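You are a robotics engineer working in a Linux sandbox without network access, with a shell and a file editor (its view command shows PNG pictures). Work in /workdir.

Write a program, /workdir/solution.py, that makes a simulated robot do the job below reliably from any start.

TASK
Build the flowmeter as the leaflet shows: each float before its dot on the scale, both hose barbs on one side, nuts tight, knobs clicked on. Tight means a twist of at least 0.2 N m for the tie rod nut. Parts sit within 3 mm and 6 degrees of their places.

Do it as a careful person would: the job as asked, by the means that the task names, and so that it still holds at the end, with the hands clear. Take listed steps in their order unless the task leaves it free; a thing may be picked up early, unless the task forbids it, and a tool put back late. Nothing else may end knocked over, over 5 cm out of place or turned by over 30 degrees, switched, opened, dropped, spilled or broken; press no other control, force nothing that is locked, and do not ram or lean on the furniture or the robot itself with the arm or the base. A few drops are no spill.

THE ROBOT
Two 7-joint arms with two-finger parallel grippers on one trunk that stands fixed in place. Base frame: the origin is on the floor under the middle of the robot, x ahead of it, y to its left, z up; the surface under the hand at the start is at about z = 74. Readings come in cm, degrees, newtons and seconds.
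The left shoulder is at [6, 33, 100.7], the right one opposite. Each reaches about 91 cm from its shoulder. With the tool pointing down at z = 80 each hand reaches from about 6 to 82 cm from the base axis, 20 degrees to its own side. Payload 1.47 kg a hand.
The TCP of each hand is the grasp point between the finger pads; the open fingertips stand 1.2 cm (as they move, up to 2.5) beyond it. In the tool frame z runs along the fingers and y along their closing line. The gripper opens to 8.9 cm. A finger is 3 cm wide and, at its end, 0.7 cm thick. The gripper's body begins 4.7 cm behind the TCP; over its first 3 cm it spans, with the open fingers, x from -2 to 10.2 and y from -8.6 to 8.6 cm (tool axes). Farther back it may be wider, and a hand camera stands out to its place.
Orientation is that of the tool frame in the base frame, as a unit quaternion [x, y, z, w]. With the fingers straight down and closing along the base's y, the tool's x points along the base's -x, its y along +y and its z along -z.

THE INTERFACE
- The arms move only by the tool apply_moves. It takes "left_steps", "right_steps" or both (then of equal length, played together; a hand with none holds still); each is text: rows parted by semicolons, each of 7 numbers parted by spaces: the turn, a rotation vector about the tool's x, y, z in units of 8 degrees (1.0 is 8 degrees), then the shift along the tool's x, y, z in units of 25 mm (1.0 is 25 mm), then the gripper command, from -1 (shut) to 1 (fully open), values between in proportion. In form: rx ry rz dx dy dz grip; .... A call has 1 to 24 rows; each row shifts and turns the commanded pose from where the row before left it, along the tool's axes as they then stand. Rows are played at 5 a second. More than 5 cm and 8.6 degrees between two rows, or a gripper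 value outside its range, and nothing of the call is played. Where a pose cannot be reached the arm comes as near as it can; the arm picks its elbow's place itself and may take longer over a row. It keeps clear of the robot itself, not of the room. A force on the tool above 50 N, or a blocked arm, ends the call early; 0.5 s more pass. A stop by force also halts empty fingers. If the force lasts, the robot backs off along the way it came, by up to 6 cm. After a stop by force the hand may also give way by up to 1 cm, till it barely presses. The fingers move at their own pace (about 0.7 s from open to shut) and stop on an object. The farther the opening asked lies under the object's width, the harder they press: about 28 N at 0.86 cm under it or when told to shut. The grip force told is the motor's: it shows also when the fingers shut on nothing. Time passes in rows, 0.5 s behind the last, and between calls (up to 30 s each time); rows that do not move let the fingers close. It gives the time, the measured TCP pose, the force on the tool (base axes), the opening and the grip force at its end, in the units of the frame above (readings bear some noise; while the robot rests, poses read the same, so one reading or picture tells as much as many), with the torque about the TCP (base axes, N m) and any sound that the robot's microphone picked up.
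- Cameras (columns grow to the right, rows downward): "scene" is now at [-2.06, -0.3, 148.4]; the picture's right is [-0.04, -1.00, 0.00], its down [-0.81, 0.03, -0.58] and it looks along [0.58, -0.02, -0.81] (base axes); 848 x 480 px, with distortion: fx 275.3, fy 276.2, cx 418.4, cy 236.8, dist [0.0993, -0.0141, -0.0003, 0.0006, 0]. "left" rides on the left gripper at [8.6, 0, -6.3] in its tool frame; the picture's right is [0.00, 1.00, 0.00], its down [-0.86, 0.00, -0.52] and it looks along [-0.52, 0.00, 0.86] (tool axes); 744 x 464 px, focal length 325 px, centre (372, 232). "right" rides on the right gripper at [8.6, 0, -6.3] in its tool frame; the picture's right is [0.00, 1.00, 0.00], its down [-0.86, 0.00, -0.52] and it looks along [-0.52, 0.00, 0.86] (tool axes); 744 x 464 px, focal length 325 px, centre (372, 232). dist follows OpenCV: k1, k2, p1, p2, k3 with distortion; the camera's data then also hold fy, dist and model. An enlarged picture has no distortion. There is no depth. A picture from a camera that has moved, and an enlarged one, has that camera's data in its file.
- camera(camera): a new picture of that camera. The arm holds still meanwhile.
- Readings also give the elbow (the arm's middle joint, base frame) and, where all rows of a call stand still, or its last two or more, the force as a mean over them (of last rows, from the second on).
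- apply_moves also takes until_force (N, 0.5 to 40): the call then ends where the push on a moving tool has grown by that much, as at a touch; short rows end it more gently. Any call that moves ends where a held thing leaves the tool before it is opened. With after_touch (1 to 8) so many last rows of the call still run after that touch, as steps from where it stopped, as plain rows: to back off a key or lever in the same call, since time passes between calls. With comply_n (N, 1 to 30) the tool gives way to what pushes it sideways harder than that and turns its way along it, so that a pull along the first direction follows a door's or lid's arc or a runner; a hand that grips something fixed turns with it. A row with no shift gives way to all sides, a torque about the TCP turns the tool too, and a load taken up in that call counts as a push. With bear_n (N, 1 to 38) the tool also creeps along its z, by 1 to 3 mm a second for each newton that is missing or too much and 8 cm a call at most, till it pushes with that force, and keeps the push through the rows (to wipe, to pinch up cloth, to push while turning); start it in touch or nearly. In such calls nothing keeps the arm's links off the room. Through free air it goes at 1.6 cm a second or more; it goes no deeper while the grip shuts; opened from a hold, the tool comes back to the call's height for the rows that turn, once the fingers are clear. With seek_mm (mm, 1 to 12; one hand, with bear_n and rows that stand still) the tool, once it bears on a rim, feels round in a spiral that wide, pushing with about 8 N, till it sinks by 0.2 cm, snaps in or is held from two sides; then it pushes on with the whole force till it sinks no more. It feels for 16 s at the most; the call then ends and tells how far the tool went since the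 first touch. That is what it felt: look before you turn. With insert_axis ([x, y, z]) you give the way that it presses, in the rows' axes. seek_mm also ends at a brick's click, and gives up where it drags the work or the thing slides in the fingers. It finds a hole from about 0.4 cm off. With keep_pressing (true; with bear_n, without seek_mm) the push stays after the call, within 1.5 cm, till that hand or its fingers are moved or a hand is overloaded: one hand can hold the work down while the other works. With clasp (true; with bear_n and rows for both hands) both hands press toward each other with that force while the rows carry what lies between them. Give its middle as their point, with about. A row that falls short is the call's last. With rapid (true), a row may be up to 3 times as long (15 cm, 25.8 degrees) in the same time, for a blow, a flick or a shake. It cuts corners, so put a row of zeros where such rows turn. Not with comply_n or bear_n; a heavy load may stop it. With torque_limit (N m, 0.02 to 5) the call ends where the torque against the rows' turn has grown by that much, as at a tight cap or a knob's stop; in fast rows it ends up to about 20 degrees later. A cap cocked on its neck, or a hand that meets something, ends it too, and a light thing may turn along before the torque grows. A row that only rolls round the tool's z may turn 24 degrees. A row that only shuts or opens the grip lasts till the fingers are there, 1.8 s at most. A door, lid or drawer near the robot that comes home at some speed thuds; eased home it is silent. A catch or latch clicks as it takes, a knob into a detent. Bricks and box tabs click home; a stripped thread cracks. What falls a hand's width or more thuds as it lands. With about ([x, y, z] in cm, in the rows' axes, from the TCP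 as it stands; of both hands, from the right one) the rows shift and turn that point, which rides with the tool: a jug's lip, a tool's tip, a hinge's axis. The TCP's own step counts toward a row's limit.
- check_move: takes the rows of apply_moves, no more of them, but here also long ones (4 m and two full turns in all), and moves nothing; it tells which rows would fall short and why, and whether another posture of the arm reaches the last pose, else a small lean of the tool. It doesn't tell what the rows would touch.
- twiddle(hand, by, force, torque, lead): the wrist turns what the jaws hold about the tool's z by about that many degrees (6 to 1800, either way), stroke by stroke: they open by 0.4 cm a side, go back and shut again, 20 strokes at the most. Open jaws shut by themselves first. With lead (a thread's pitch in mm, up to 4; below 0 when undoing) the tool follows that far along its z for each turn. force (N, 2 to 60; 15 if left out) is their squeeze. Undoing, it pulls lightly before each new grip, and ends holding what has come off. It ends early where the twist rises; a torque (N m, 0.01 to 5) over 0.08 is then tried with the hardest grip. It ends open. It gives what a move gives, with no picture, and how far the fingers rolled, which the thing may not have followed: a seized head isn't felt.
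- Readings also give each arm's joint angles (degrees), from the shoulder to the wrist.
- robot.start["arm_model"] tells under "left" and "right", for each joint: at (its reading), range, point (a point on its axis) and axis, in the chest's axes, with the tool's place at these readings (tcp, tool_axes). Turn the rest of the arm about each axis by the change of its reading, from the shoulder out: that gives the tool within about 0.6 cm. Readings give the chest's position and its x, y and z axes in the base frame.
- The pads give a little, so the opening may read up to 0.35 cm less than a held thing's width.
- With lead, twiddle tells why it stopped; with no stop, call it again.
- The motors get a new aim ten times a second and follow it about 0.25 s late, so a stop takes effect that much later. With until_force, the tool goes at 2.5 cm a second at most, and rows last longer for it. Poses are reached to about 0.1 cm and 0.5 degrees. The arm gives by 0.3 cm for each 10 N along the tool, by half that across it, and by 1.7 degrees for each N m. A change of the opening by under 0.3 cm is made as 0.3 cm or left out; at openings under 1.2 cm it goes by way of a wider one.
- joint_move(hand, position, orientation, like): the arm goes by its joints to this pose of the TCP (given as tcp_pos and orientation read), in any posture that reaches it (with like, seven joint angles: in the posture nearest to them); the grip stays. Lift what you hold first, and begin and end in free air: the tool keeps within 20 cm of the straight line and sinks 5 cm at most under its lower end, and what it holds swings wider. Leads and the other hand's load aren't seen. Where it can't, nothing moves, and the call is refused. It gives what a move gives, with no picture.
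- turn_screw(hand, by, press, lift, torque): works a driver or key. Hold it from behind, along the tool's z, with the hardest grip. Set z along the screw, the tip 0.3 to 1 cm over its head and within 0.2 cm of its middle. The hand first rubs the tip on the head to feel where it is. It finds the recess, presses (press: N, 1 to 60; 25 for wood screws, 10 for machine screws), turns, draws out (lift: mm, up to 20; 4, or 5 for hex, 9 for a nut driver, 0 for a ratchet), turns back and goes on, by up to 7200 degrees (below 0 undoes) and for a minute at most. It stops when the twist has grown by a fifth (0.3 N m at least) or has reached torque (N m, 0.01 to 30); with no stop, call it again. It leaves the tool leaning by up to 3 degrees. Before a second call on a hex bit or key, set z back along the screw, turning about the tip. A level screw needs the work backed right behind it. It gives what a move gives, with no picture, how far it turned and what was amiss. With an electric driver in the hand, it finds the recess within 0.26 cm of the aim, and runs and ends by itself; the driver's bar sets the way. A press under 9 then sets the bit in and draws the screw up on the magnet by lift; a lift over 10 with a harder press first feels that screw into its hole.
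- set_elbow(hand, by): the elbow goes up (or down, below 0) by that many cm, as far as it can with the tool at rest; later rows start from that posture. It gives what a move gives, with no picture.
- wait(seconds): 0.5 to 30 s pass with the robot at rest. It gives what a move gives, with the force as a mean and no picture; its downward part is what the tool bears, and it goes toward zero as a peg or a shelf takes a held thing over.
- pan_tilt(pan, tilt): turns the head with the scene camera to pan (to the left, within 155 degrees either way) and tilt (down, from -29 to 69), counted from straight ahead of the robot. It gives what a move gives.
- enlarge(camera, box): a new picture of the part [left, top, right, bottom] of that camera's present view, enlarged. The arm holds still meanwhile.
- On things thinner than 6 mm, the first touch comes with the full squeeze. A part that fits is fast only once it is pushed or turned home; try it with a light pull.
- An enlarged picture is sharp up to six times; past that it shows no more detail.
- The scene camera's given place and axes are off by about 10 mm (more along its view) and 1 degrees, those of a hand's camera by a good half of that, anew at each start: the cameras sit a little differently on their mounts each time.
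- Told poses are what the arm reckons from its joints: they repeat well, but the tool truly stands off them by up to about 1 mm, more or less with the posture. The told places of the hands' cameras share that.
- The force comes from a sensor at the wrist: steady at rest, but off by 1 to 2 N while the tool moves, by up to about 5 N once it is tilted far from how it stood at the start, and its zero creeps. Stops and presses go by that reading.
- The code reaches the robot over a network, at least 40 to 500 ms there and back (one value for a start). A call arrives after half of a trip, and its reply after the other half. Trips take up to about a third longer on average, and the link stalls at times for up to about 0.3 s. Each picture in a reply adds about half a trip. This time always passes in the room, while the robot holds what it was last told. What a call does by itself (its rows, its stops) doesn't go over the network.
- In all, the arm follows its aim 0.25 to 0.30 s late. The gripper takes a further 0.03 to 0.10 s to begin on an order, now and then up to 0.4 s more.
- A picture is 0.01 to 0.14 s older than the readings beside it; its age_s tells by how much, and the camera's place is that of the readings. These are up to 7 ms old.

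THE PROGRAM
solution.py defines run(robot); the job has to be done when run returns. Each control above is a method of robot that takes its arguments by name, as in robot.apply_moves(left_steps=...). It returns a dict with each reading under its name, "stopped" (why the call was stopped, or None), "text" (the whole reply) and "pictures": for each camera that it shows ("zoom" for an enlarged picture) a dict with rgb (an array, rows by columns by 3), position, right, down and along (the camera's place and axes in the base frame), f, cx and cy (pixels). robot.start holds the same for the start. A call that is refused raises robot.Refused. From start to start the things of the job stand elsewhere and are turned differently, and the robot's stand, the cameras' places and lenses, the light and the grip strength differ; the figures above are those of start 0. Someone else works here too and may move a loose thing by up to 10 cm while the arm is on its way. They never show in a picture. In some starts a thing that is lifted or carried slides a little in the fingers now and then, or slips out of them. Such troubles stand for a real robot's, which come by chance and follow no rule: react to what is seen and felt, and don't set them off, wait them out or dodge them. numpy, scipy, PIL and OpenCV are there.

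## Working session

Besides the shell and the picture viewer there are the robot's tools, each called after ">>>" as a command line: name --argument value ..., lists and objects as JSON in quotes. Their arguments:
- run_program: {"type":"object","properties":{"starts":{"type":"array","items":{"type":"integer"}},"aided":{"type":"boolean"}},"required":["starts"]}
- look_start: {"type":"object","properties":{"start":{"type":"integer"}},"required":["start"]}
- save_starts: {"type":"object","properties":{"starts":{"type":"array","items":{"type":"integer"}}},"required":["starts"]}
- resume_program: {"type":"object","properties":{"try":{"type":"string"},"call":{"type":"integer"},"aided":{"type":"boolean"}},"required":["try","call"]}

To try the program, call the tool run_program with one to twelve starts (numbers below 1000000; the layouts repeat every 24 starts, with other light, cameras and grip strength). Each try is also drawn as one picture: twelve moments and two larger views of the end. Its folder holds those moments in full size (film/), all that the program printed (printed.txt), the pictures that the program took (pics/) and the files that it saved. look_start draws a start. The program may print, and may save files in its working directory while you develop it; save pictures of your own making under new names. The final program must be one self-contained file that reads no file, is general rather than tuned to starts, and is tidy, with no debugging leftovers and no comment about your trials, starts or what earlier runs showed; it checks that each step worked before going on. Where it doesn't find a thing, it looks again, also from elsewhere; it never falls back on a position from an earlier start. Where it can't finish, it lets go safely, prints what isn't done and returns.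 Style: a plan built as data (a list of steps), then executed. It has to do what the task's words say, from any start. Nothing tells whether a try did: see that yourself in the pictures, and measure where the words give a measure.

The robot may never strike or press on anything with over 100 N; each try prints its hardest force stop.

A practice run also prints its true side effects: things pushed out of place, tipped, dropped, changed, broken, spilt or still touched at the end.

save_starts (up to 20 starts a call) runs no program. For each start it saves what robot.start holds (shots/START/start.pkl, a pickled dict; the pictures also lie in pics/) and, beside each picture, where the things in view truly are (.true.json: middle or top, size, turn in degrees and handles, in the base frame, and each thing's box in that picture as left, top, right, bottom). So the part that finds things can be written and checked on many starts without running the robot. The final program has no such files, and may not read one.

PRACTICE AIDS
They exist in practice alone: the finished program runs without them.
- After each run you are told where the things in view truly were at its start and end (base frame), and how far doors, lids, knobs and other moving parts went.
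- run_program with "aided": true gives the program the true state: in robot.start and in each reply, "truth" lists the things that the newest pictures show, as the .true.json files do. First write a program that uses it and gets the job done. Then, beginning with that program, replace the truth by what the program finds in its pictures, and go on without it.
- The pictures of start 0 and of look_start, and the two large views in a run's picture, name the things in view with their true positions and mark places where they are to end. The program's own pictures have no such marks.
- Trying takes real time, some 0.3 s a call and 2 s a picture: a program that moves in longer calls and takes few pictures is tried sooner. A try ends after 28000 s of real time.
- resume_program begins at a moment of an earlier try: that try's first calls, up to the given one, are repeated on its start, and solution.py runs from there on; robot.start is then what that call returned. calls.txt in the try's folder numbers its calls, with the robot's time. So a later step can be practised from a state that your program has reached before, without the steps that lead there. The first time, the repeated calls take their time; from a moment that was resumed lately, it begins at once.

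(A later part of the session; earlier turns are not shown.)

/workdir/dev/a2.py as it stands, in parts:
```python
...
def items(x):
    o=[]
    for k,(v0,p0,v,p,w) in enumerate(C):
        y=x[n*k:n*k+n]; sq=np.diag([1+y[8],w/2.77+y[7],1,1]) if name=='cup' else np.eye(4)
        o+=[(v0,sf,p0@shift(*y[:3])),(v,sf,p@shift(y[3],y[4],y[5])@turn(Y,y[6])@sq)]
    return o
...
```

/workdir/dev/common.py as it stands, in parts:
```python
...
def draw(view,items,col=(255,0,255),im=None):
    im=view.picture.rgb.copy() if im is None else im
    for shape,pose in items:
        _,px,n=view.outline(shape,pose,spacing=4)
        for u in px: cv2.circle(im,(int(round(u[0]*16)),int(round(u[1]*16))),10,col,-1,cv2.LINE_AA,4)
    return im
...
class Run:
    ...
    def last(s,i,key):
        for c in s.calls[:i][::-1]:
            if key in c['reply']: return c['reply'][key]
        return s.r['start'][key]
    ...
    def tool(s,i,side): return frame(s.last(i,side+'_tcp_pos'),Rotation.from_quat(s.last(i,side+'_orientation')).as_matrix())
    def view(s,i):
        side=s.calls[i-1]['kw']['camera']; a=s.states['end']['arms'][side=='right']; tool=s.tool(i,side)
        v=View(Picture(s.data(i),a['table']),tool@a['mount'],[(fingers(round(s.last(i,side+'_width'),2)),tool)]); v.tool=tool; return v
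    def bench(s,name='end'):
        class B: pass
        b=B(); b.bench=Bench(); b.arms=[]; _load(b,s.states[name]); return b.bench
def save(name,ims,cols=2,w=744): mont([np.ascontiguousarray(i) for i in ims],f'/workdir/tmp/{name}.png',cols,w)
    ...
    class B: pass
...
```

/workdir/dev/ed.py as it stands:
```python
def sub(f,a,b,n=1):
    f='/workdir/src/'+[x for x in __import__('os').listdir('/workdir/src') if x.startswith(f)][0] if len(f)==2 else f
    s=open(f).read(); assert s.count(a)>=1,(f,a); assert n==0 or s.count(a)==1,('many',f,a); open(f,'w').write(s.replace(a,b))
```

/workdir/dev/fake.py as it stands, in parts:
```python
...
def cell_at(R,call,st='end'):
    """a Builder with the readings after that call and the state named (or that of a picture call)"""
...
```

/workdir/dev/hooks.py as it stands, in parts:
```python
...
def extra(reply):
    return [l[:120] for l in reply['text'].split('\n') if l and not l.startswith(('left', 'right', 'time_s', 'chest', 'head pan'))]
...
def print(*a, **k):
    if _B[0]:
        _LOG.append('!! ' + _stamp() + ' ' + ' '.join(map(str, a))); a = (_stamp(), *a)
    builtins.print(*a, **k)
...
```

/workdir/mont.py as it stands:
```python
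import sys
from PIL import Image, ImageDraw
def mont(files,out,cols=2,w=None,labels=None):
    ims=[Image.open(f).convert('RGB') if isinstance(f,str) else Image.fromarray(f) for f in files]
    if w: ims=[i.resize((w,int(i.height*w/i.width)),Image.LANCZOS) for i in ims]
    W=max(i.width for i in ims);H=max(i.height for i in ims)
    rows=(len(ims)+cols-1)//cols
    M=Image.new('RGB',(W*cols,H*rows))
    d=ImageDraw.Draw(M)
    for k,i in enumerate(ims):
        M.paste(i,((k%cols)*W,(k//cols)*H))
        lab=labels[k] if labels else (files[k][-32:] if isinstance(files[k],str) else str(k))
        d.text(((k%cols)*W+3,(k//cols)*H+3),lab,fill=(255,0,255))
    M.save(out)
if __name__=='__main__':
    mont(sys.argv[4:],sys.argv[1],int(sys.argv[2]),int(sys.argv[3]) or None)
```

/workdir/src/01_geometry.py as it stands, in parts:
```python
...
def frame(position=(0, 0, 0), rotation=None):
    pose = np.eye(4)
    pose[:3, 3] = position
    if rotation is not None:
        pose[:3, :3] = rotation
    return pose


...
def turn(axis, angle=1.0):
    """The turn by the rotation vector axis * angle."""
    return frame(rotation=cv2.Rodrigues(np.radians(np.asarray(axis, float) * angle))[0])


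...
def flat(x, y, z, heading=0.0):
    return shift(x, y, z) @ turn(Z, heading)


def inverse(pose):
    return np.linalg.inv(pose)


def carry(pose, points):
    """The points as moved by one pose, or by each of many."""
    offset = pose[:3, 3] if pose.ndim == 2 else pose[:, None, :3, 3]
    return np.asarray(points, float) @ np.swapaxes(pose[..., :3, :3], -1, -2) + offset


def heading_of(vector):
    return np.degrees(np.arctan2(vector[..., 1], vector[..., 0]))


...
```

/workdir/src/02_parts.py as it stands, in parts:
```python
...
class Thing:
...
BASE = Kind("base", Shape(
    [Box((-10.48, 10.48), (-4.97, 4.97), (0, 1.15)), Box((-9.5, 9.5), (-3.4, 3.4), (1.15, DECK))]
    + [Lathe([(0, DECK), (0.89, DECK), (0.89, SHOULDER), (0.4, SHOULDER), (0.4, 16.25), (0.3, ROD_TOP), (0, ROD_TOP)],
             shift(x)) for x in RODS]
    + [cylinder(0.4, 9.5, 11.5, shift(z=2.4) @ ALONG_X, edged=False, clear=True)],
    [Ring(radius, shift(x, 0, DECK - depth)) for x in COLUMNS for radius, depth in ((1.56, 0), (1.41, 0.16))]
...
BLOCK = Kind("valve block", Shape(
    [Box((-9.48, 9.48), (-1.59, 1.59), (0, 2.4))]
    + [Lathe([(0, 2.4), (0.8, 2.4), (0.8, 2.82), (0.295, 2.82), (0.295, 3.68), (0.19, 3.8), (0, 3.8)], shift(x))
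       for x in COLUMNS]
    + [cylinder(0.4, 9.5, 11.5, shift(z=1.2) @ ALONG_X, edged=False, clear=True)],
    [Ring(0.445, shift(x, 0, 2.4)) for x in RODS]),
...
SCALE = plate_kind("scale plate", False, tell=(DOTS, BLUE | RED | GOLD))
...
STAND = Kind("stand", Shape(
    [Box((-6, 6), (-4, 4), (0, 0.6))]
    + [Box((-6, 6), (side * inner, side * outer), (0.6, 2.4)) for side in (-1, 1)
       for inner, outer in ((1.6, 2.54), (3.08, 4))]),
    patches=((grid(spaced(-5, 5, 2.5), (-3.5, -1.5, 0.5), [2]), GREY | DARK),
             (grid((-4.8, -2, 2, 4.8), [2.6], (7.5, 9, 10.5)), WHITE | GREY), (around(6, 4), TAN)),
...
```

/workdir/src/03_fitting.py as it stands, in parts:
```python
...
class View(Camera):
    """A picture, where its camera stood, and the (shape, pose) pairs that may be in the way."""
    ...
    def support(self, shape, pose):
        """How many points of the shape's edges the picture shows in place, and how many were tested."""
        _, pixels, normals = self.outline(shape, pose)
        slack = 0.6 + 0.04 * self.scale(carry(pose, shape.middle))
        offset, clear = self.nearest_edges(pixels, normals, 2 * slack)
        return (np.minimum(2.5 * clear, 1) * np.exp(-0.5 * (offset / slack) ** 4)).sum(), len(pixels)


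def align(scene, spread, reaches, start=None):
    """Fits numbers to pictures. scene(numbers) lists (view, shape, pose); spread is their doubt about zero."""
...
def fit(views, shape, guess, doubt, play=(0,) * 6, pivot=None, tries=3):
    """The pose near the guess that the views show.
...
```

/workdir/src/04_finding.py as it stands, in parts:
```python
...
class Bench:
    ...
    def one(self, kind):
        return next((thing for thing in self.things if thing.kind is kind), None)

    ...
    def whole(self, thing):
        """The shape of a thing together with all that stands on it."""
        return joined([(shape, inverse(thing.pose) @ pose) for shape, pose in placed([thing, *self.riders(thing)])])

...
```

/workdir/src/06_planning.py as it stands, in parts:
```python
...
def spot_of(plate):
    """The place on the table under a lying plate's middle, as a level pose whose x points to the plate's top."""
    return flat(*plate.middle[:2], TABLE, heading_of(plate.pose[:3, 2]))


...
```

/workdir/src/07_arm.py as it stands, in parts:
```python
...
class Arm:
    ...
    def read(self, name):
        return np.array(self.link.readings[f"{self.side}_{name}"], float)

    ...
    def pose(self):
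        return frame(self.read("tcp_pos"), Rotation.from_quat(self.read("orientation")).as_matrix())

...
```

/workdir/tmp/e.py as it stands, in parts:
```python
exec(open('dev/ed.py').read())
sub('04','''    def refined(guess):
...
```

```bash
cd /workdir; cat dev/common.py; cat > dev/u1.py <<'E'
exec(open('/workdir/dev/fake.py').read())
R=Run('024')
pc=[k+1 for k,c in enumerate(R.calls) if c['control']=='camera'][:8]; print(pc)
b=cell_at(R,46,46); 
pl=Thing(SCALE,flat(46.8,-22.3,74.2,-149)@turn(X,90)@frame(-SCALE.shape.middle))
ims=[]
for c in pc[:6]+[43,46]:
    v=R.view(c); f=fit([v],SCALE.shape,pl.pose,(1.5,1.5,0,0,0,8),pivot=spot_of(pl)); print(c,v.eye,f.support,f.tested,carry(f.pose,SCALE.shape.middle),heading_of(f.pose[:3,0]))
    ims.append(draw(v,[(SCALE.shape,pl.pose)]) if 1 else v.picture.rgb)
save('a',ims,3,600)
E
python dev/u1.py
```

```text
import sys,pickle,glob,json,time,os
sys.path.insert(0,'/workdir')
from mont import mont
for f in sorted(glob.glob('/workdir/src/[0-9]*.py')):
    exec(compile(open(f).read(),f,'exec'))
exec(compile(open('/workdir/dev/hooks.py').read(),'/workdir/dev/hooks.py','exec')); RESUME=FIRST=LAST=None; SKIP=[]
np.set_printoptions(precision=3,suppress=True,linewidth=160)
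def draw(view,items,col=(255,0,255),im=None):
    im=view.picture.rgb.copy() if im is None else im
    for shape,pose in items:
        _,px,n=view.outline(shape,pose,spacing=4)
        for u in px: cv2.circle(im,(int(round(u[0]*16)),int(round(u[1]*16))),10,col,-1,cv2.LINE_AA,4)
    return im
PAL=np.zeros((256,3),np.uint8)
for c,v in ((TAN,(190,160,120)),(GREY,(120,120,130)),(DARK,(30,30,30)),(WHITE,(255,255,255)),(GREEN,(0,200,0)),(BLUE,(0,60,255)),(RED,(255,0,0)),(GOLD,(255,220,0))): PAL[c]=v
PAL[0]=(120,0,120)
def toolpose(st,h): return frame(st[h+'_tcp_pos'],Rotation.from_quat(st[h+'_orientation']).as_matrix())
def shot(n): return pickle.load(open(f'/workdir/shots/{n}/start.pkl','rb'))
def truth(n):
    t=json.load(open(f'/workdir/shots/{n}/pics/000_scene.true.json')); return t['things'] if isinstance(t,dict) else t
def geofit(items,G,x,sp,fixed=(),reaches=(8,6,4,3,3,2.5,2,2),gs=.15):
    """items(x) -> [(view, shapefn, pose)]"""
    keys=[k for k in G if k not in fixed]; nx=len(x); x=np.array(x,float)
    from scipy.spatial import cKDTree
    for reach in reaches:
        M=[]
        for v,sf,p in items(x):
            s=sf(G);eye=carry(inverse(p),v.eye); step=max(5/v.scale(carry(p,s.middle)),s.radius/100)
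            pts,px,n=v.outline(s,p); off,cl=v.nearest_edges(px,n,reach)
            idx=cKDTree(s.edges(eye,step)[0]).query(pts)[1]
            M.append((eye,step,idx,n,(px*n).sum(1)+off,cl,pts))
        def res(x,g=None):
            return np.concatenate([(v.project(carry(p,pts if g is None else sf(g).edges(e,st)[0][idx]))*n).sum(1)-fo for (v,sf,p),(e,st,idx,n,fo,cl,pts) in zip(items(x),M)])
        r=res(x); J=np.column_stack([(res(x+1e-4*e)-r)/1e-4 for e in np.eye(nx)]+[(res(x,{**G,k:G[k]+1e-7})-r)/1e-7 for k in keys]); cl=np.concatenate([m[5] for m in M]); d=np.zeros(J.shape[1])
        P=np.r_[np.array(sp,float)**-2,np.ones(len(keys))/gs**2]
        for _ in range(8):
            W=J.T*cl/(1+((r+J@d)/(.3*reach))**2)**2/4; d=-np.linalg.solve(W@J+np.diag(P),W@r+P*np.r_[x,np.zeros(len(keys))])
        x=x+d[:nx]; G={**G,**{k:G[k]+e for k,e in zip(keys,d[nx:])}}
    print({k:round(float(v),3) for k,v in G.items()},'med',np.median(abs(r)))
    return G,x
class Run:
    def __init__(s,pre):
        s.dir=sorted(glob.glob('/workdir/runs/'+pre+'*/rec.pkl'))[0][:-8]; s.r=pickle.load(open(s.dir+'/rec.pkl','rb')); s.calls=s.r['calls']; s.states=s.r['states']
        files=[f for f in sorted(glob.glob(s.dir+'/pics/*.png'),key=lambda f:int(os.path.basename(f).split('_')[0])) if not os.path.basename(f).startswith('000_')]
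        s.files={}; k=0
        for i,c in enumerate(s.calls,1):
            if c['control'] in('camera','enlarge'): s.files[i]=files[k] if k<len(files) else None; k+=1
    def last(s,i,key):
        for c in s.calls[:i][::-1]:
            if key in c['reply']: return c['reply'][key]
        return s.r['start'][key]
    def data(s,i):
        c=s.calls[i-1]; p=dict(list(c['reply']['pictures'].values())[0]); p['rgb']=cv2.imread(s.files[i])[...,::-1]
        if int(p['rgb'].astype(np.int64).sum())!=p['sum']: print('picture differs',i,s.files[i])
        return p
    def tool(s,i,side): return frame(s.last(i,side+'_tcp_pos'),Rotation.from_quat(s.last(i,side+'_orientation')).as_matrix())
    def view(s,i):
        side=s.calls[i-1]['kw']['camera']; a=s.states['end']['arms'][side=='right']; tool=s.tool(i,side)
        v=View(Picture(s.data(i),a['table']),tool@a['mount'],[(fingers(round(s.last(i,side+'_width'),2)),tool)]); v.tool=tool; return v
    def bench(s,name='end'):
        class B: pass
        b=B(); b.bench=Bench(); b.arms=[]; _load(b,s.states[name]); return b.bench
def save(name,ims,cols=2,w=744): mont([np.ascontiguousarray(i) for i in ims],f'/workdir/tmp/{name}.png',cols,w)
def state(R,i):
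    class B: pass
    b=B(); b.bench=Bench(); b.arms=[]; s=R.calls[i-1]['state']; _load(b,s); b.loads=[l and Thing(_KINDS[l[0]],l[1]) for l in s['loads']]; return b
def over(R,i,j=None,crop=None):
    """picture of call i with the state known at picture call j"""
    v=R.view(i); b=state(R,j or i); side=R.calls[i-1]['kw']['camera']; im=draw(v,placed(b.bench.things),(0,255,255)); l=b.loads[side=='right']
    if l: im=draw(v,[(l.kind.shape,v.tool@l.pose)],(255,0,255),im)
    return im
import re
class Still:
    def __init__(s,R,c,b):
        s.side=R.calls[c-1]['kw']['camera']; s.pose=R.tool(c,s.side); s.width=R.last(c,s.side+'_width'); s.load=b.loads[s.side=='right']
def holds(pre,kind=''):
    for d in sorted(glob.glob('/workdir/runs/'+pre+'*')):
        R=Run(os.path.basename(d)); seen=set()
        for m in re.finditer(r'\[(\d+) \d+s\] hold (.*?) sup',open(d+'/log.txt').read()):
            c=int(m[1])
            if c not in seen and re.search(kind,m[2]): seen.add(c); yield R,c
[5, 7, 9, 11, 13, 16, 18, 20]
picture differs 5 /workdir/runs/024_start111/pics/211_left.png
5 [ 51.019 -22.783 107.875] 0.2960708965133521 79 [ 48.176 -22.907  74.2  ] -150.23107669727182
picture differs 7 /workdir/runs/024_start111/pics/216_right.png
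7 [ 46.791 -15.975 104.355] 0.1330881253985223 125 [ 48.96  -22.608  74.2  ] -150.64825350950454
picture differs 9 /workdir/runs/024_start111/pics/218_right.png
9 [ 38.481 -16.468 104.521] 0.09569322560766529 139 [ 48.442 -22.339  74.2  ] -150.59988439490107
picture differs 11 /workdir/runs/024_start111/pics/220_right.png
11 [ 53.196 -27.478 104.355] 0.4049506297588302 115 [ 45.793 -22.109  74.2  ] -135.00695454949235
picture differs 13 /workdir/runs/024_start111/pics/223_right.png
13 [ 45.326 -30.002 104.389] 0.12830293271060078 119 [ 48.789 -22.732  74.2  ] -142.09804465582468
picture differs 16 /workdir/runs/024_start111/pics/225_right.png
16 [ 38.922 -20.055 107.869] 0.5929177186938185 110 [ 46.124 -21.518  74.2  ] -149.50308118469613
picture differs 43 /workdir/runs/024_start111/pics/257_right.png
43 [ 43.827 -25.24  110.682] 0.4206405747462203 65 [ 45.157 -22.55   74.2  ] -152.95993677605045
picture differs 46 /workdir/runs/024_start111/pics/259_right.png
46 [ 38.766 -31.334 102.478] 0.1302345339057767 49 [ 45.902 -22.817  74.2  ] -149.81738905156553
```

```bash
cd /workdir; ls runs/024_start111/pics/*.png | wc -l; grep -n "camera\|enlarge" runs/024_start111/calls.txt | sed -n '45,60p' | cut -c1-150; python - <<'E'
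exec(open('dev/ed.py').read())
s=open('dev/common.py').read()
old=s[s.index("        s.files={}; k=0"):s.index("    def last(s,i,key)")]
new='''        s.files={}; pcs=[i for i,c in enumerate(s.calls,1) if c['control'] in('camera','enlarge')]
        if len(files)==len(pcs): s.files=dict(zip(pcs,files))
        else:
            sums={int(cv2.imread(f).astype(np.int64).sum()):f for f in files}
            s.files={i:sums.get(list(s.calls[i-1]['reply']['pictures'].values())[0]['sum']) for i in pcs}
'''
open('dev/common.py','w').write(s.replace(old,new))
E
python - <<'E'
exec(open('/workdir/dev/fake.py').read())
R=Run('024'); print({k:v and os.path.basename(v) for k,v in R.files.items()})
E
```

```text
119
169:169 430.0 s camera
172:172 434.3 s camera
177:177 448.2 s camera
179:179 451.6 s camera
181:181 454.9 s camera
183:183 468.2 s camera
185:185 479.2 s camera
188:188 498.3 s camera
190:190 508.6 s camera
192:192 525.0 s camera
194:194 529.3 s camera
196:196 534.3 s camera
198:198 539.8 s camera
201:201 552.4 s camera
203:203 557.8 s camera
205:205 566.5 s camera
{5: '216_right.png', 7: '218_right.png', 9: '220_right.png', 11: '223_right.png', 13: '225_right.png', 16: '229_right.png', 18: '231_right.png', 20: '234_right.png', 22: '236_right.png', 24: '238_right.png', 26: '240_right.png', 29: '243_left.png', 31: '246_left.png', 33: '248_left.png', 39: '255_right.png', 41: '257_right.png', 43: '259_right.png', 46: '262_right.png', 48: '265_right.png', 55: '272_right.png', 64: '282_left.png', 70: '289_left.png', 76: '295_left.png', 82: '302_left.png', 87: '307_right.png', 93: '313_right.png', 99: '320_right.png', 105: '326_right.png', 111: '333_right.png', 117: '339_right.png', 123: '345_right.png', 129: '352_right.png', 137: '360_right.png', 139: '362_right.png', 141: '364_right.png',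 143: '367_right.png', 145: '369_right.png', 148: '372_right.png', 150: '374_right.png', 152: '377_right.png', 157: '382_left.png', 159: '384_left.png', 161: '386_left.png', 163: '388_left.png', 165: '390_left.png', 167: '392_left.png', 171: '397_right.png', 173: '399_right.png', 174: '400_zoom.png', 177: '403_right.png', 178: '404_zoom.png', 180: '406_right.png', 185: '411_left.png', 187: '414_left.png', 189: '416_left.png', 191: '418_left.png', 193: '420_left.png', 195: '422_left.png', 199: '426_right.png', 201: '428_right.png', 203: '430_right.png', 205: '433_right.png', 212: '440_right.png', 215: '443_right.png', 218: '446_right.png', 220: '448_right.png', 222: '451_right.png', 224: '453_right.png', 227: '456_right.png', 233: '462_left.png', 241: '471_right.png', 243: '473_right.png', 245: '475_right.png', 247: '477_right.png', 251: '481_right.png', 253: '483_right.png', 255: '486_right.png', 257: '488_right.png', 261: '492_left.png', 264: '495_left.png', 266: '497_left.png', 268: '499_left.png', 270: '501_left.png', 272: '503_left.png', 276: '508_right.png', 278: '510_right.png', 280: '512_right.png', 282: '514_right.png', 284: '516_right.png', 286: '518_right.png', 289: '521_right.png', 291: '523_right.png', 294: '527_right.png', 296: '529_right.png', 298: '531_right.png', 303: '536_left.png', 305: '538_left.png', 307: '540_left.png', 309: '542_left.png', 311: '544_left.png', 313: '547_left.png', 318: '552_right.png', 320: '554_right.png', 322: '556_right.png', 324: '558_right.png', 326: '560_right.png', 332: '566_left.png', 342: '577_right.png', 344: '579_right.png', 346: '581_right.png', 348: '583_right.png', 356: '591_right.png', 359: '594_right.png', 362: '597_right.png', 364: '600_right.png', 366: '602_right.png', 368: '604_right.png', 370: '606_right.png'}
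```

```bash
cd /workdir; python dev/u1.py
```

```text
[5, 7, 9, 11, 13, 16, 18, 20]
5 [ 51.019 -22.783 107.875] 0.9621019886240465 85 [ 47.381 -22.315  74.2  ] -149.11119423855266
7 [ 46.791 -15.975 104.355] 0.9748793213074806 125 [ 47.023 -21.891  74.2  ] -149.05805424891173
9 [ 38.481 -16.468 104.521] 0.9412099187107303 115 [ 46.647 -22.101  74.2  ] -149.32072216137496
11 [ 53.196 -27.478 104.355] 0.9734141490971475 120 [ 47.216 -22.534  74.2  ] -149.1558577053983
13 [ 45.326 -30.002 104.389] 0.9717434764624643 121 [ 46.905 -22.758  74.2  ] -149.31996122275407
16 [ 38.922 -20.055 107.869] 0.9738028610597489 112 [ 46.363 -22.341  74.2  ] -149.12717651134898
43 [ 43.827 -25.24  110.682] 0.9539235739676696 67 [ 47.087 -22.741  74.2  ] -149.0634748705276
46 [ 38.766 -31.334 102.478] 0.9441044726279569 51 [ 46.534 -22.879  74.2  ] -149.12627052498254
```

View /workdir/tmp/a.png

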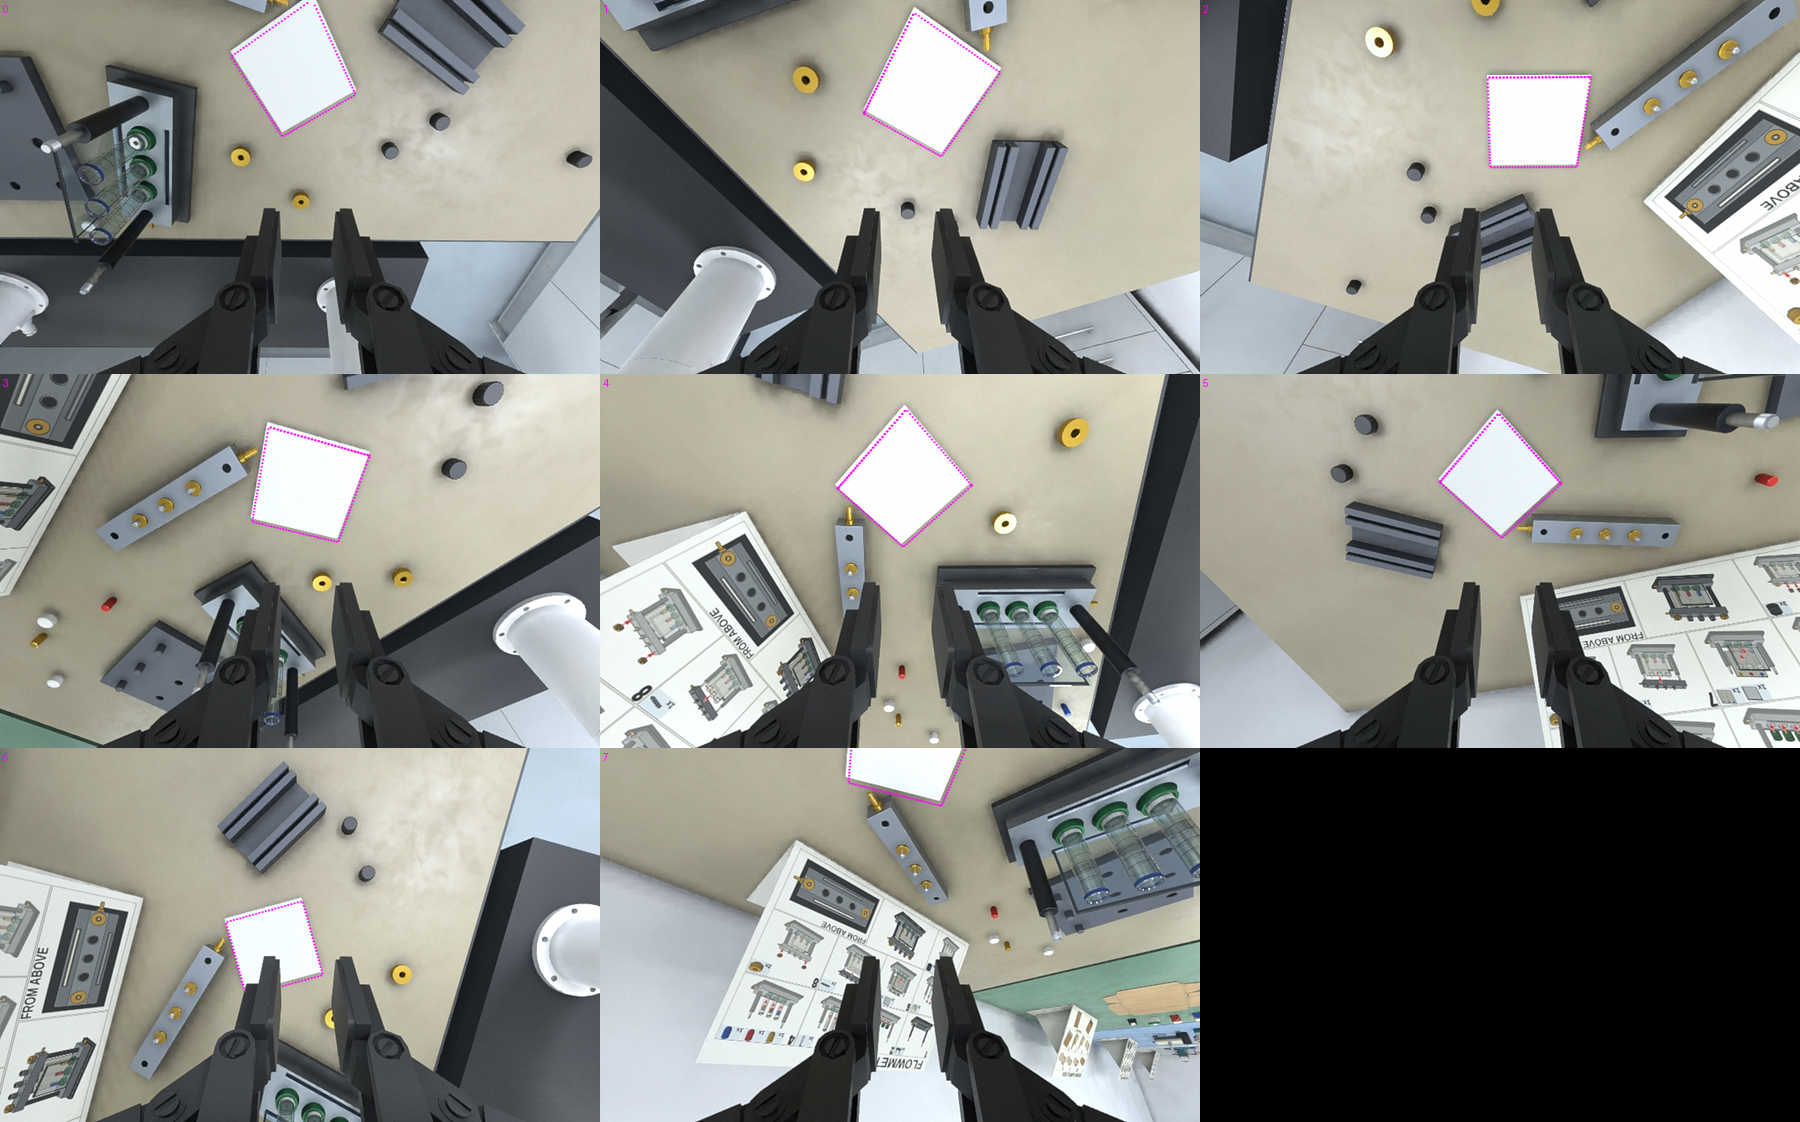

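```bash
cd /workdir; cat > dev/u2.py <<'E'
exec(open('/workdir/dev/fake.py').read())
for d in sorted(glob.glob('runs/019*')):
    R=Run(os.path.basename(d)); B=R.bench('seal cup 2'); T={t['name']:t for t in R.r['start']['truth']}
    for c in R.calls[:60]:
        for t in c['reply'].get('truth',[]): T.setdefault(t['name'],t)
    print(d,list(T)); print(T); break
E
python dev/u2.py | cut -c1-3000
```

```text
runs/019_start100 ['flowmeter base', 'seal cup', 'flow tube', 'blue float', 'float stop', 'red float', 'gold float', 'scale plate', 'tube guard', 'valve block']
{'flowmeter base': {'name': 'flowmeter base', 'centre': [67.8, 7.9, 82.2], 'size': [22.0, 10.0, 16.5], 'yaw': -119.0, 'tilt': 0, 'foot_top_z': [74.0, 90.5]}, 'seal cup': {'name': 'seal cup', 'centre': [72.5, -39.4, 75.1], 'size': [2.8, 2.8, 2.3], 'yaw': 87.0, 'tilt': 0, 'foot_top_z': [74.0, 76.3]}, 'flow tube': {'name': 'flow tube', 'centre': [61.8, 26.6, 80.7], 'size': [2.0, 2.0, 10.5], 'yaw': -91.0, 'tilt': 0, 'foot_top_z': [75.5, 86.0]}, 'blue float': {'name': 'blue float', 'centre': [52.7, 16.2, 75.1], 'size': [1.2, 1.2, 2.2], 'yaw': 87.0, 'tilt': 0, 'foot_top_z': [74.0, 76.2]}, 'float stop': {'name': 'float stop', 'centre': [59.1, 52.6, 74.9], 'size': [2.0, 2.0, 1.8], 'yaw': -125.0, 'tilt': 0, 'foot_top_z': [74.0, 75.8]}, 'red float': {'name': 'red float', 'centre': [53.0, 21.5, 75.1], 'size': [1.2, 1.2, 2.2], 'yaw': -157.0, 'tilt': 0, 'foot_top_z': [74.0, 76.2]}, 'gold float': {'name': 'gold float', 'centre': [46.3, 20.0, 75.1], 'size': [1.2, 1.2, 2.2], 'yaw': 138.0, 'tilt': 0, 'foot_top_z': [74.0, 76.2]}, 'scale plate': {'name': 'scale plate', 'centre': [69.8, -14.1, 79.9], 'size': [11.0, 0.4, 10.6], 'yaw': -56.0, 'tilt': 0, 'foot_top_z': [74.6, 85.2]}, 'tube guard': {'name': 'tube guard', 'centre': [65.2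, -17.2, 79.9], 'size': [11.0, 0.4, 10.6], 'yaw': -56.0, 'tilt': 0, 'foot_top_z': [74.6, 85.2]}, 'valve block': {'name': 'valve block', 'centre': [48.0, 5.2, 75.9], 'size': [21.0, 3.2, 3.8], 'yaw': -88.0, 'tilt': 0, 'foot_top_z': [74.0, 77.8]}}
```

```bash
cd /workdir; cat > dev/u2.py <<'E'
exec(open('/workdir/dev/fake.py').read())
PIV=frame((0,0,1.0))
for d in sorted(glob.glob('runs/019*'))[int(sys.argv[1])::2]:
    R=Run(os.path.basename(d)); B=R.bench('seal cup 1'); c0=R.states['seal cup 1']['calls']; c1=R.states['tube guard']['calls']
    T={t['name']:t for t in R.r['start']['truth']}
    things=[B.one(k) for k in (STAND,BLOCK,BASE)]; shapes=[B.whole(t) for t in things]; arms=R.states['end']['arms']
    items=[]
    for c in R.files:
        if R.calls[c-1]['control']=='camera' and c<c1:
            v=R.view(c); side=int(R.calls[c-1]['kw']['camera']=='right')
            for k,t in enumerate(things):
                if (k==2 and c<c0): continue
                s,n=v.support(shapes[k],t.pose)
                if n>80 and np.linalg.norm(v.eye-t.middle)<50: items.append((v,side,k))
    def scene(n):
        out=[]
        for v,side,k in items:
            e=PIV@turn((n[9+2*side],n[10+2*side],0))@inverse(PIV)
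            out.append((View(v.picture,v.tool@e@arms[side]['mount'],v.screens),shapes[k],things[k].pose@flat(*n[3*k:3*k+2],0,n[3*k+2])))
        return out
    n=align(scene,[1,1,2]*3+[1]*4,(6,4,3,2.5,2))
    sup=lambda n:np.divide(*np.sum([v.support(s,p) for v,s,p in scene(n)],axis=0))
    print(d[5:],len(items),'L',n[9:11],'R',n[11:13],'sup %.2f -> %.2f'%(sup(0*n),sup(n)),n[:9].round(2),flush=True)
E
(python dev/u2.py 0 & python dev/u2.py 1; wait) 2>&1 | cut -c1-200
```

```text
019_start102 22 L [0.009 0.465] R [-0.213 -0.173] sup 0.67 -> 0.85 [-0.03 -0.02 -0.01  0.04  0.02  0.19 -0.04  0.04 -0.16]
019_start100 26 L [ 0.12  -0.497] R [0.077 0.056] sup 0.61 -> 0.70 [ 0.11 -0.06 -0.03  0.02 -0.   -0.26 -0.16 -0.02  0.05]
019_start106 19 L [-0.142  0.166] R [-0.105 -0.02 ] sup 0.42 -> 0.80 [ 0.19  0.31 -0.12  0.08  0.25  1.71 -0.15 -0.16 -0.11]
019_start111 21 L [0.021 0.015] R [-0.383 -1.085] sup 0.65 -> 0.78 [-0.36 -0.    0.01  0.02  0.02  0.06  0.03  0.04 -0.06]
019_start103 46 L [ 0.035 -0.152] R [-0.139 -0.073] sup 0.62 -> 0.67 [ 0.04 -0.04 -0.2  -0.08 -0.01 -0.07 -0.04 -0.04 -0.17]
019_start116 22 L [-0.     0.131] R [ 0.163 -0.288] sup 0.52 -> 0.76 [-0.1   0.02 -0.1  -0.06 -0.06 -0.04 -0.04 -0.12 -0.18]
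019_start109 26 L [-0.18  -0.384] R [-0.047 -0.057] sup 0.74 -> 0.79 [-0.04  0.04 -0.27  0.05 -0.04  0.07  0.01 -0.03 -0.09]
019_start96 36 L [-0.13   0.133] R [-0.01 -0.33] sup 0.73 -> 0.81 [-0.02  0.14  0.08 -0.04  0.04  0.35  0.04 -0.   -0.11]
019_start112 16 L [ 0.019 -0.062] R [ 0.002 -0.164] sup 0.77 -> 0.89 [-0.06 -0.06 -0.1  -0.02 -0.   -0.17  0.07 -0.03 -0.65]
019_start99 22 L [-0.023 -0.296] R [-0.104 -0.247] sup 0.64 -> 0.83 [-0.   -0.01 -0.46  0.05  0.06  0.56 -0.06  0.09  0.04]
019_start119 31 L [-0.141 -0.507] R [ 0.03  -0.072] sup 0.65 -> 0.77 [ 0.09  0.04 -0.16 -0.24 -0.03  0.09  0.11 -0.   -0.18]
019_start98 32 L [-0.086  0.263] R [-0.021 -0.357] sup 0.70 -> 0.78 [ 0.03  0.09  0.18  0.02  0.09 -0.02 -0.02 -0.08  0.06]
```

```bash
cd /workdir; python - <<'E'
exec(open('/workdir/dev/fake.py').read())
R=Run('024')
for k,c in enumerate(R.calls,1):
    r=c['reply']
    if 129<k<136 or 206<k<211 or 227<k<240:
        side='left' if 'left_steps' in c['kw'] else 'right'
        print(k,c['control'],side,len(c['kw'].get(side+'_steps','').split(';')),r.get(side+'_tcp_pos'),r.get(side+'_joint angles'),r.get(side+'_elbow'),r.get('stopped'),extra(r))
E
grep '!!' runs/024_start111/log.txt | cut -c1-200
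```

```text
130 apply_moves right 15 [20.1, -40.86, 86.39] [-35.7, -34.3, -47.6, 168.3, 13.7, 73.7, -21.1] [-7.29, -28.19, 126.89] None []
131 apply_moves right 7 [15.86, -42.42, 78.11] [-20.6, -0.5, -66.1, 164.7, 28.2, 65.6, -53.7] [6.09, -38.19, 130.01] None []
132 apply_moves right 9 [15.95, -42.46, 77.98] [-20.4, 0.4, -65.8, 164.5, 29.2, 65.6, -54.4] [6.51, -38.3, 130.0] None []
133 apply_moves right 17 [17.78, -41.72, 84.45] [-35.9, -28.5, -53.3, 167.3, 10.9, 72.5, -27.4] [-5.61, -29.81, 127.91] None []
134 apply_moves right 4 [17.8, -41.76, 86.45] [-38.8, -33.4, -50.3, 166.6, 9.7, 76.8, -23.5] [-6.9, -27.83, 127.0] None []
135 set_elbow right 1 [17.83, -41.72, 86.48] [-65.2, -24.0, -20.8, 165.8, 22.1, 81.1, -36.7] [1.19, -27.01, 129.49] None []
207 apply_moves right 7 [16.01, -41.72, 77.79] [-54.5, -1.3, -31.8, 166.4, 29.0, 64.0, -54.4] [6.0, -37.68, 130.1] None []
208 apply_moves right 9 [16.18, -41.61, 77.68] [-54.1, -1.1, -31.5, 166.6, 29.7, 63.7, -54.5] [6.11, -37.8, 130.12] None []
209 apply_moves right 16 [18.16, -40.88, 83.41] [-56.2, -20.7, -28.8, 169.0, 22.3, 72.9, -38.5] [0.48, -29.4, 129.69] None []
210 apply_moves right 4 [18.12, -40.87, 85.86] [-58.1, -27.1, -27.8, 168.3, 19.9, 78.2, -33.9] [-0.91, -26.5, 128.9] None []
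228 set_elbow right 1 [22.4, -41.53, 96.18] [-57.2, -63.6, -6.7, 165.7, 23.1, 86.2, -108.1] [-7.5, -13.21, 118.41] None []
229 apply_moves right 20 [1.34, -74.76, 105.97] [-99.3, -11.6, 2.5, 114.1, 0.7, 77.4, -0.4] [6.41, -32.31, 130.5] None []
230 set_elbow right 1 [1.38, -74.67, 105.98] [-99.2, -11.8, 2.5, 114.3, 0.6, 77.4, -0.5] [6.41, -32.21, 130.5] None []
231 apply_moves left 24 [47.4, -13.39, 106.01] [22.7, 4.5, 26.1, 112.0, -4.5, 27.8, 3.3] [11.61, 28.18, 129.5] None []
232 apply_moves left 3 [37.82, -22.35, 106.12] [29.5, 6.9, 31.4, 111.9, -8.0, 22.2, 5.4] [11.6, 26.69, 129.31] None []
233 camera right 1 None None None None ['taken']
234 set_elbow right 1 [1.39, -74.69, 105.97] [-99.2, -11.8, 2.5, 114.2, 0.6, 77.4, -0.5] [6.41, -32.21, 130.5] None []
235 apply_moves left 24 [36.81, 66.36, 105.49] [-23.2, -10.2, -21.3, 114.0, -5.9, 70.1, 4.8] [4.91, 34.6, 130.4] None []
236 apply_moves left 3 [24.46, 70.56, 106.11] [-31.0, -13.8, -28.9, 114.0, -6.9, 78.1, 5.7] [2.49, 33.89, 130.2] None []
237 apply_moves right 14 [18.74, -41.24, 84.7] [-86.3, -7.8, -2.5, 163.4, 31.9, 83.2, -53.7] [5.88, -34.2, 130.42] None []
238 apply_moves right 7 [16.05, -42.21, 78.92] [-87.5, 8.0, -5.5, 160.4, 30.5, 72.9, -62.6] [5.88, -42.29, 128.98] stopped in row 7 (right hand): the arm was blocked (arm near the robot's body); the commanded pose is now the measured one ['stops so far: 1', "stopped in row 7 (right hand): the arm was blocked (arm near the robot's body); the commanded pose is now the measured o"]
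239 apply_moves right 10 [16.06, -42.13, 84.6] [-87.8, -6.6, -7.3, 161.8, 26.5, 84.0, -55.4] [5.41, -34.81, 130.38] None ['stops so far: 1']
!! [33 566s] scale plate: no scale plate is to be found
!! [133 897s] scale plate: the right hand did not arrive: it fell short
!! [209 1182s] scale plate: the right hand did not arrive: it fell short
!! [238 1307s] scale plate: the right hand did not arrive: stopped in row 7 (right hand): the arm was blocked (arm near the robot's body); the commanded pose is now the measured one
!! [313 1612s] scale plate: no scale plate is to be found
!! [337 1704s] scale plate: the right hand did not arrive: stopped in row 7 (right hand): the arm was blocked (arm near the robot's body); the commanded pose is now the measured one
!! [352 1761s] scale plate: the right hand did not arrive: it fell short
!! [377 1877s] scale plate: the left hand did not arrive: it fell short
!! [377 1877s] scale plate: there is no free way for the hand
!! [377 1877s] scale plate: there is no free way for the hand
!! [377 1877s] scale plate: there is no free way for the hand
!! [377 1877s] scale plate: there is no free way for the hand
!! [377 1877s] Not done: look round, base within reach, seal cup 1, seal cup 2, seal cup 3, flow tube 1, flow tube 2, flow tube 3, float 1, float 2, float 3, float stop 1, float stop 2, float stop 3, 
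!! [377 1877s] END cpu 525
```

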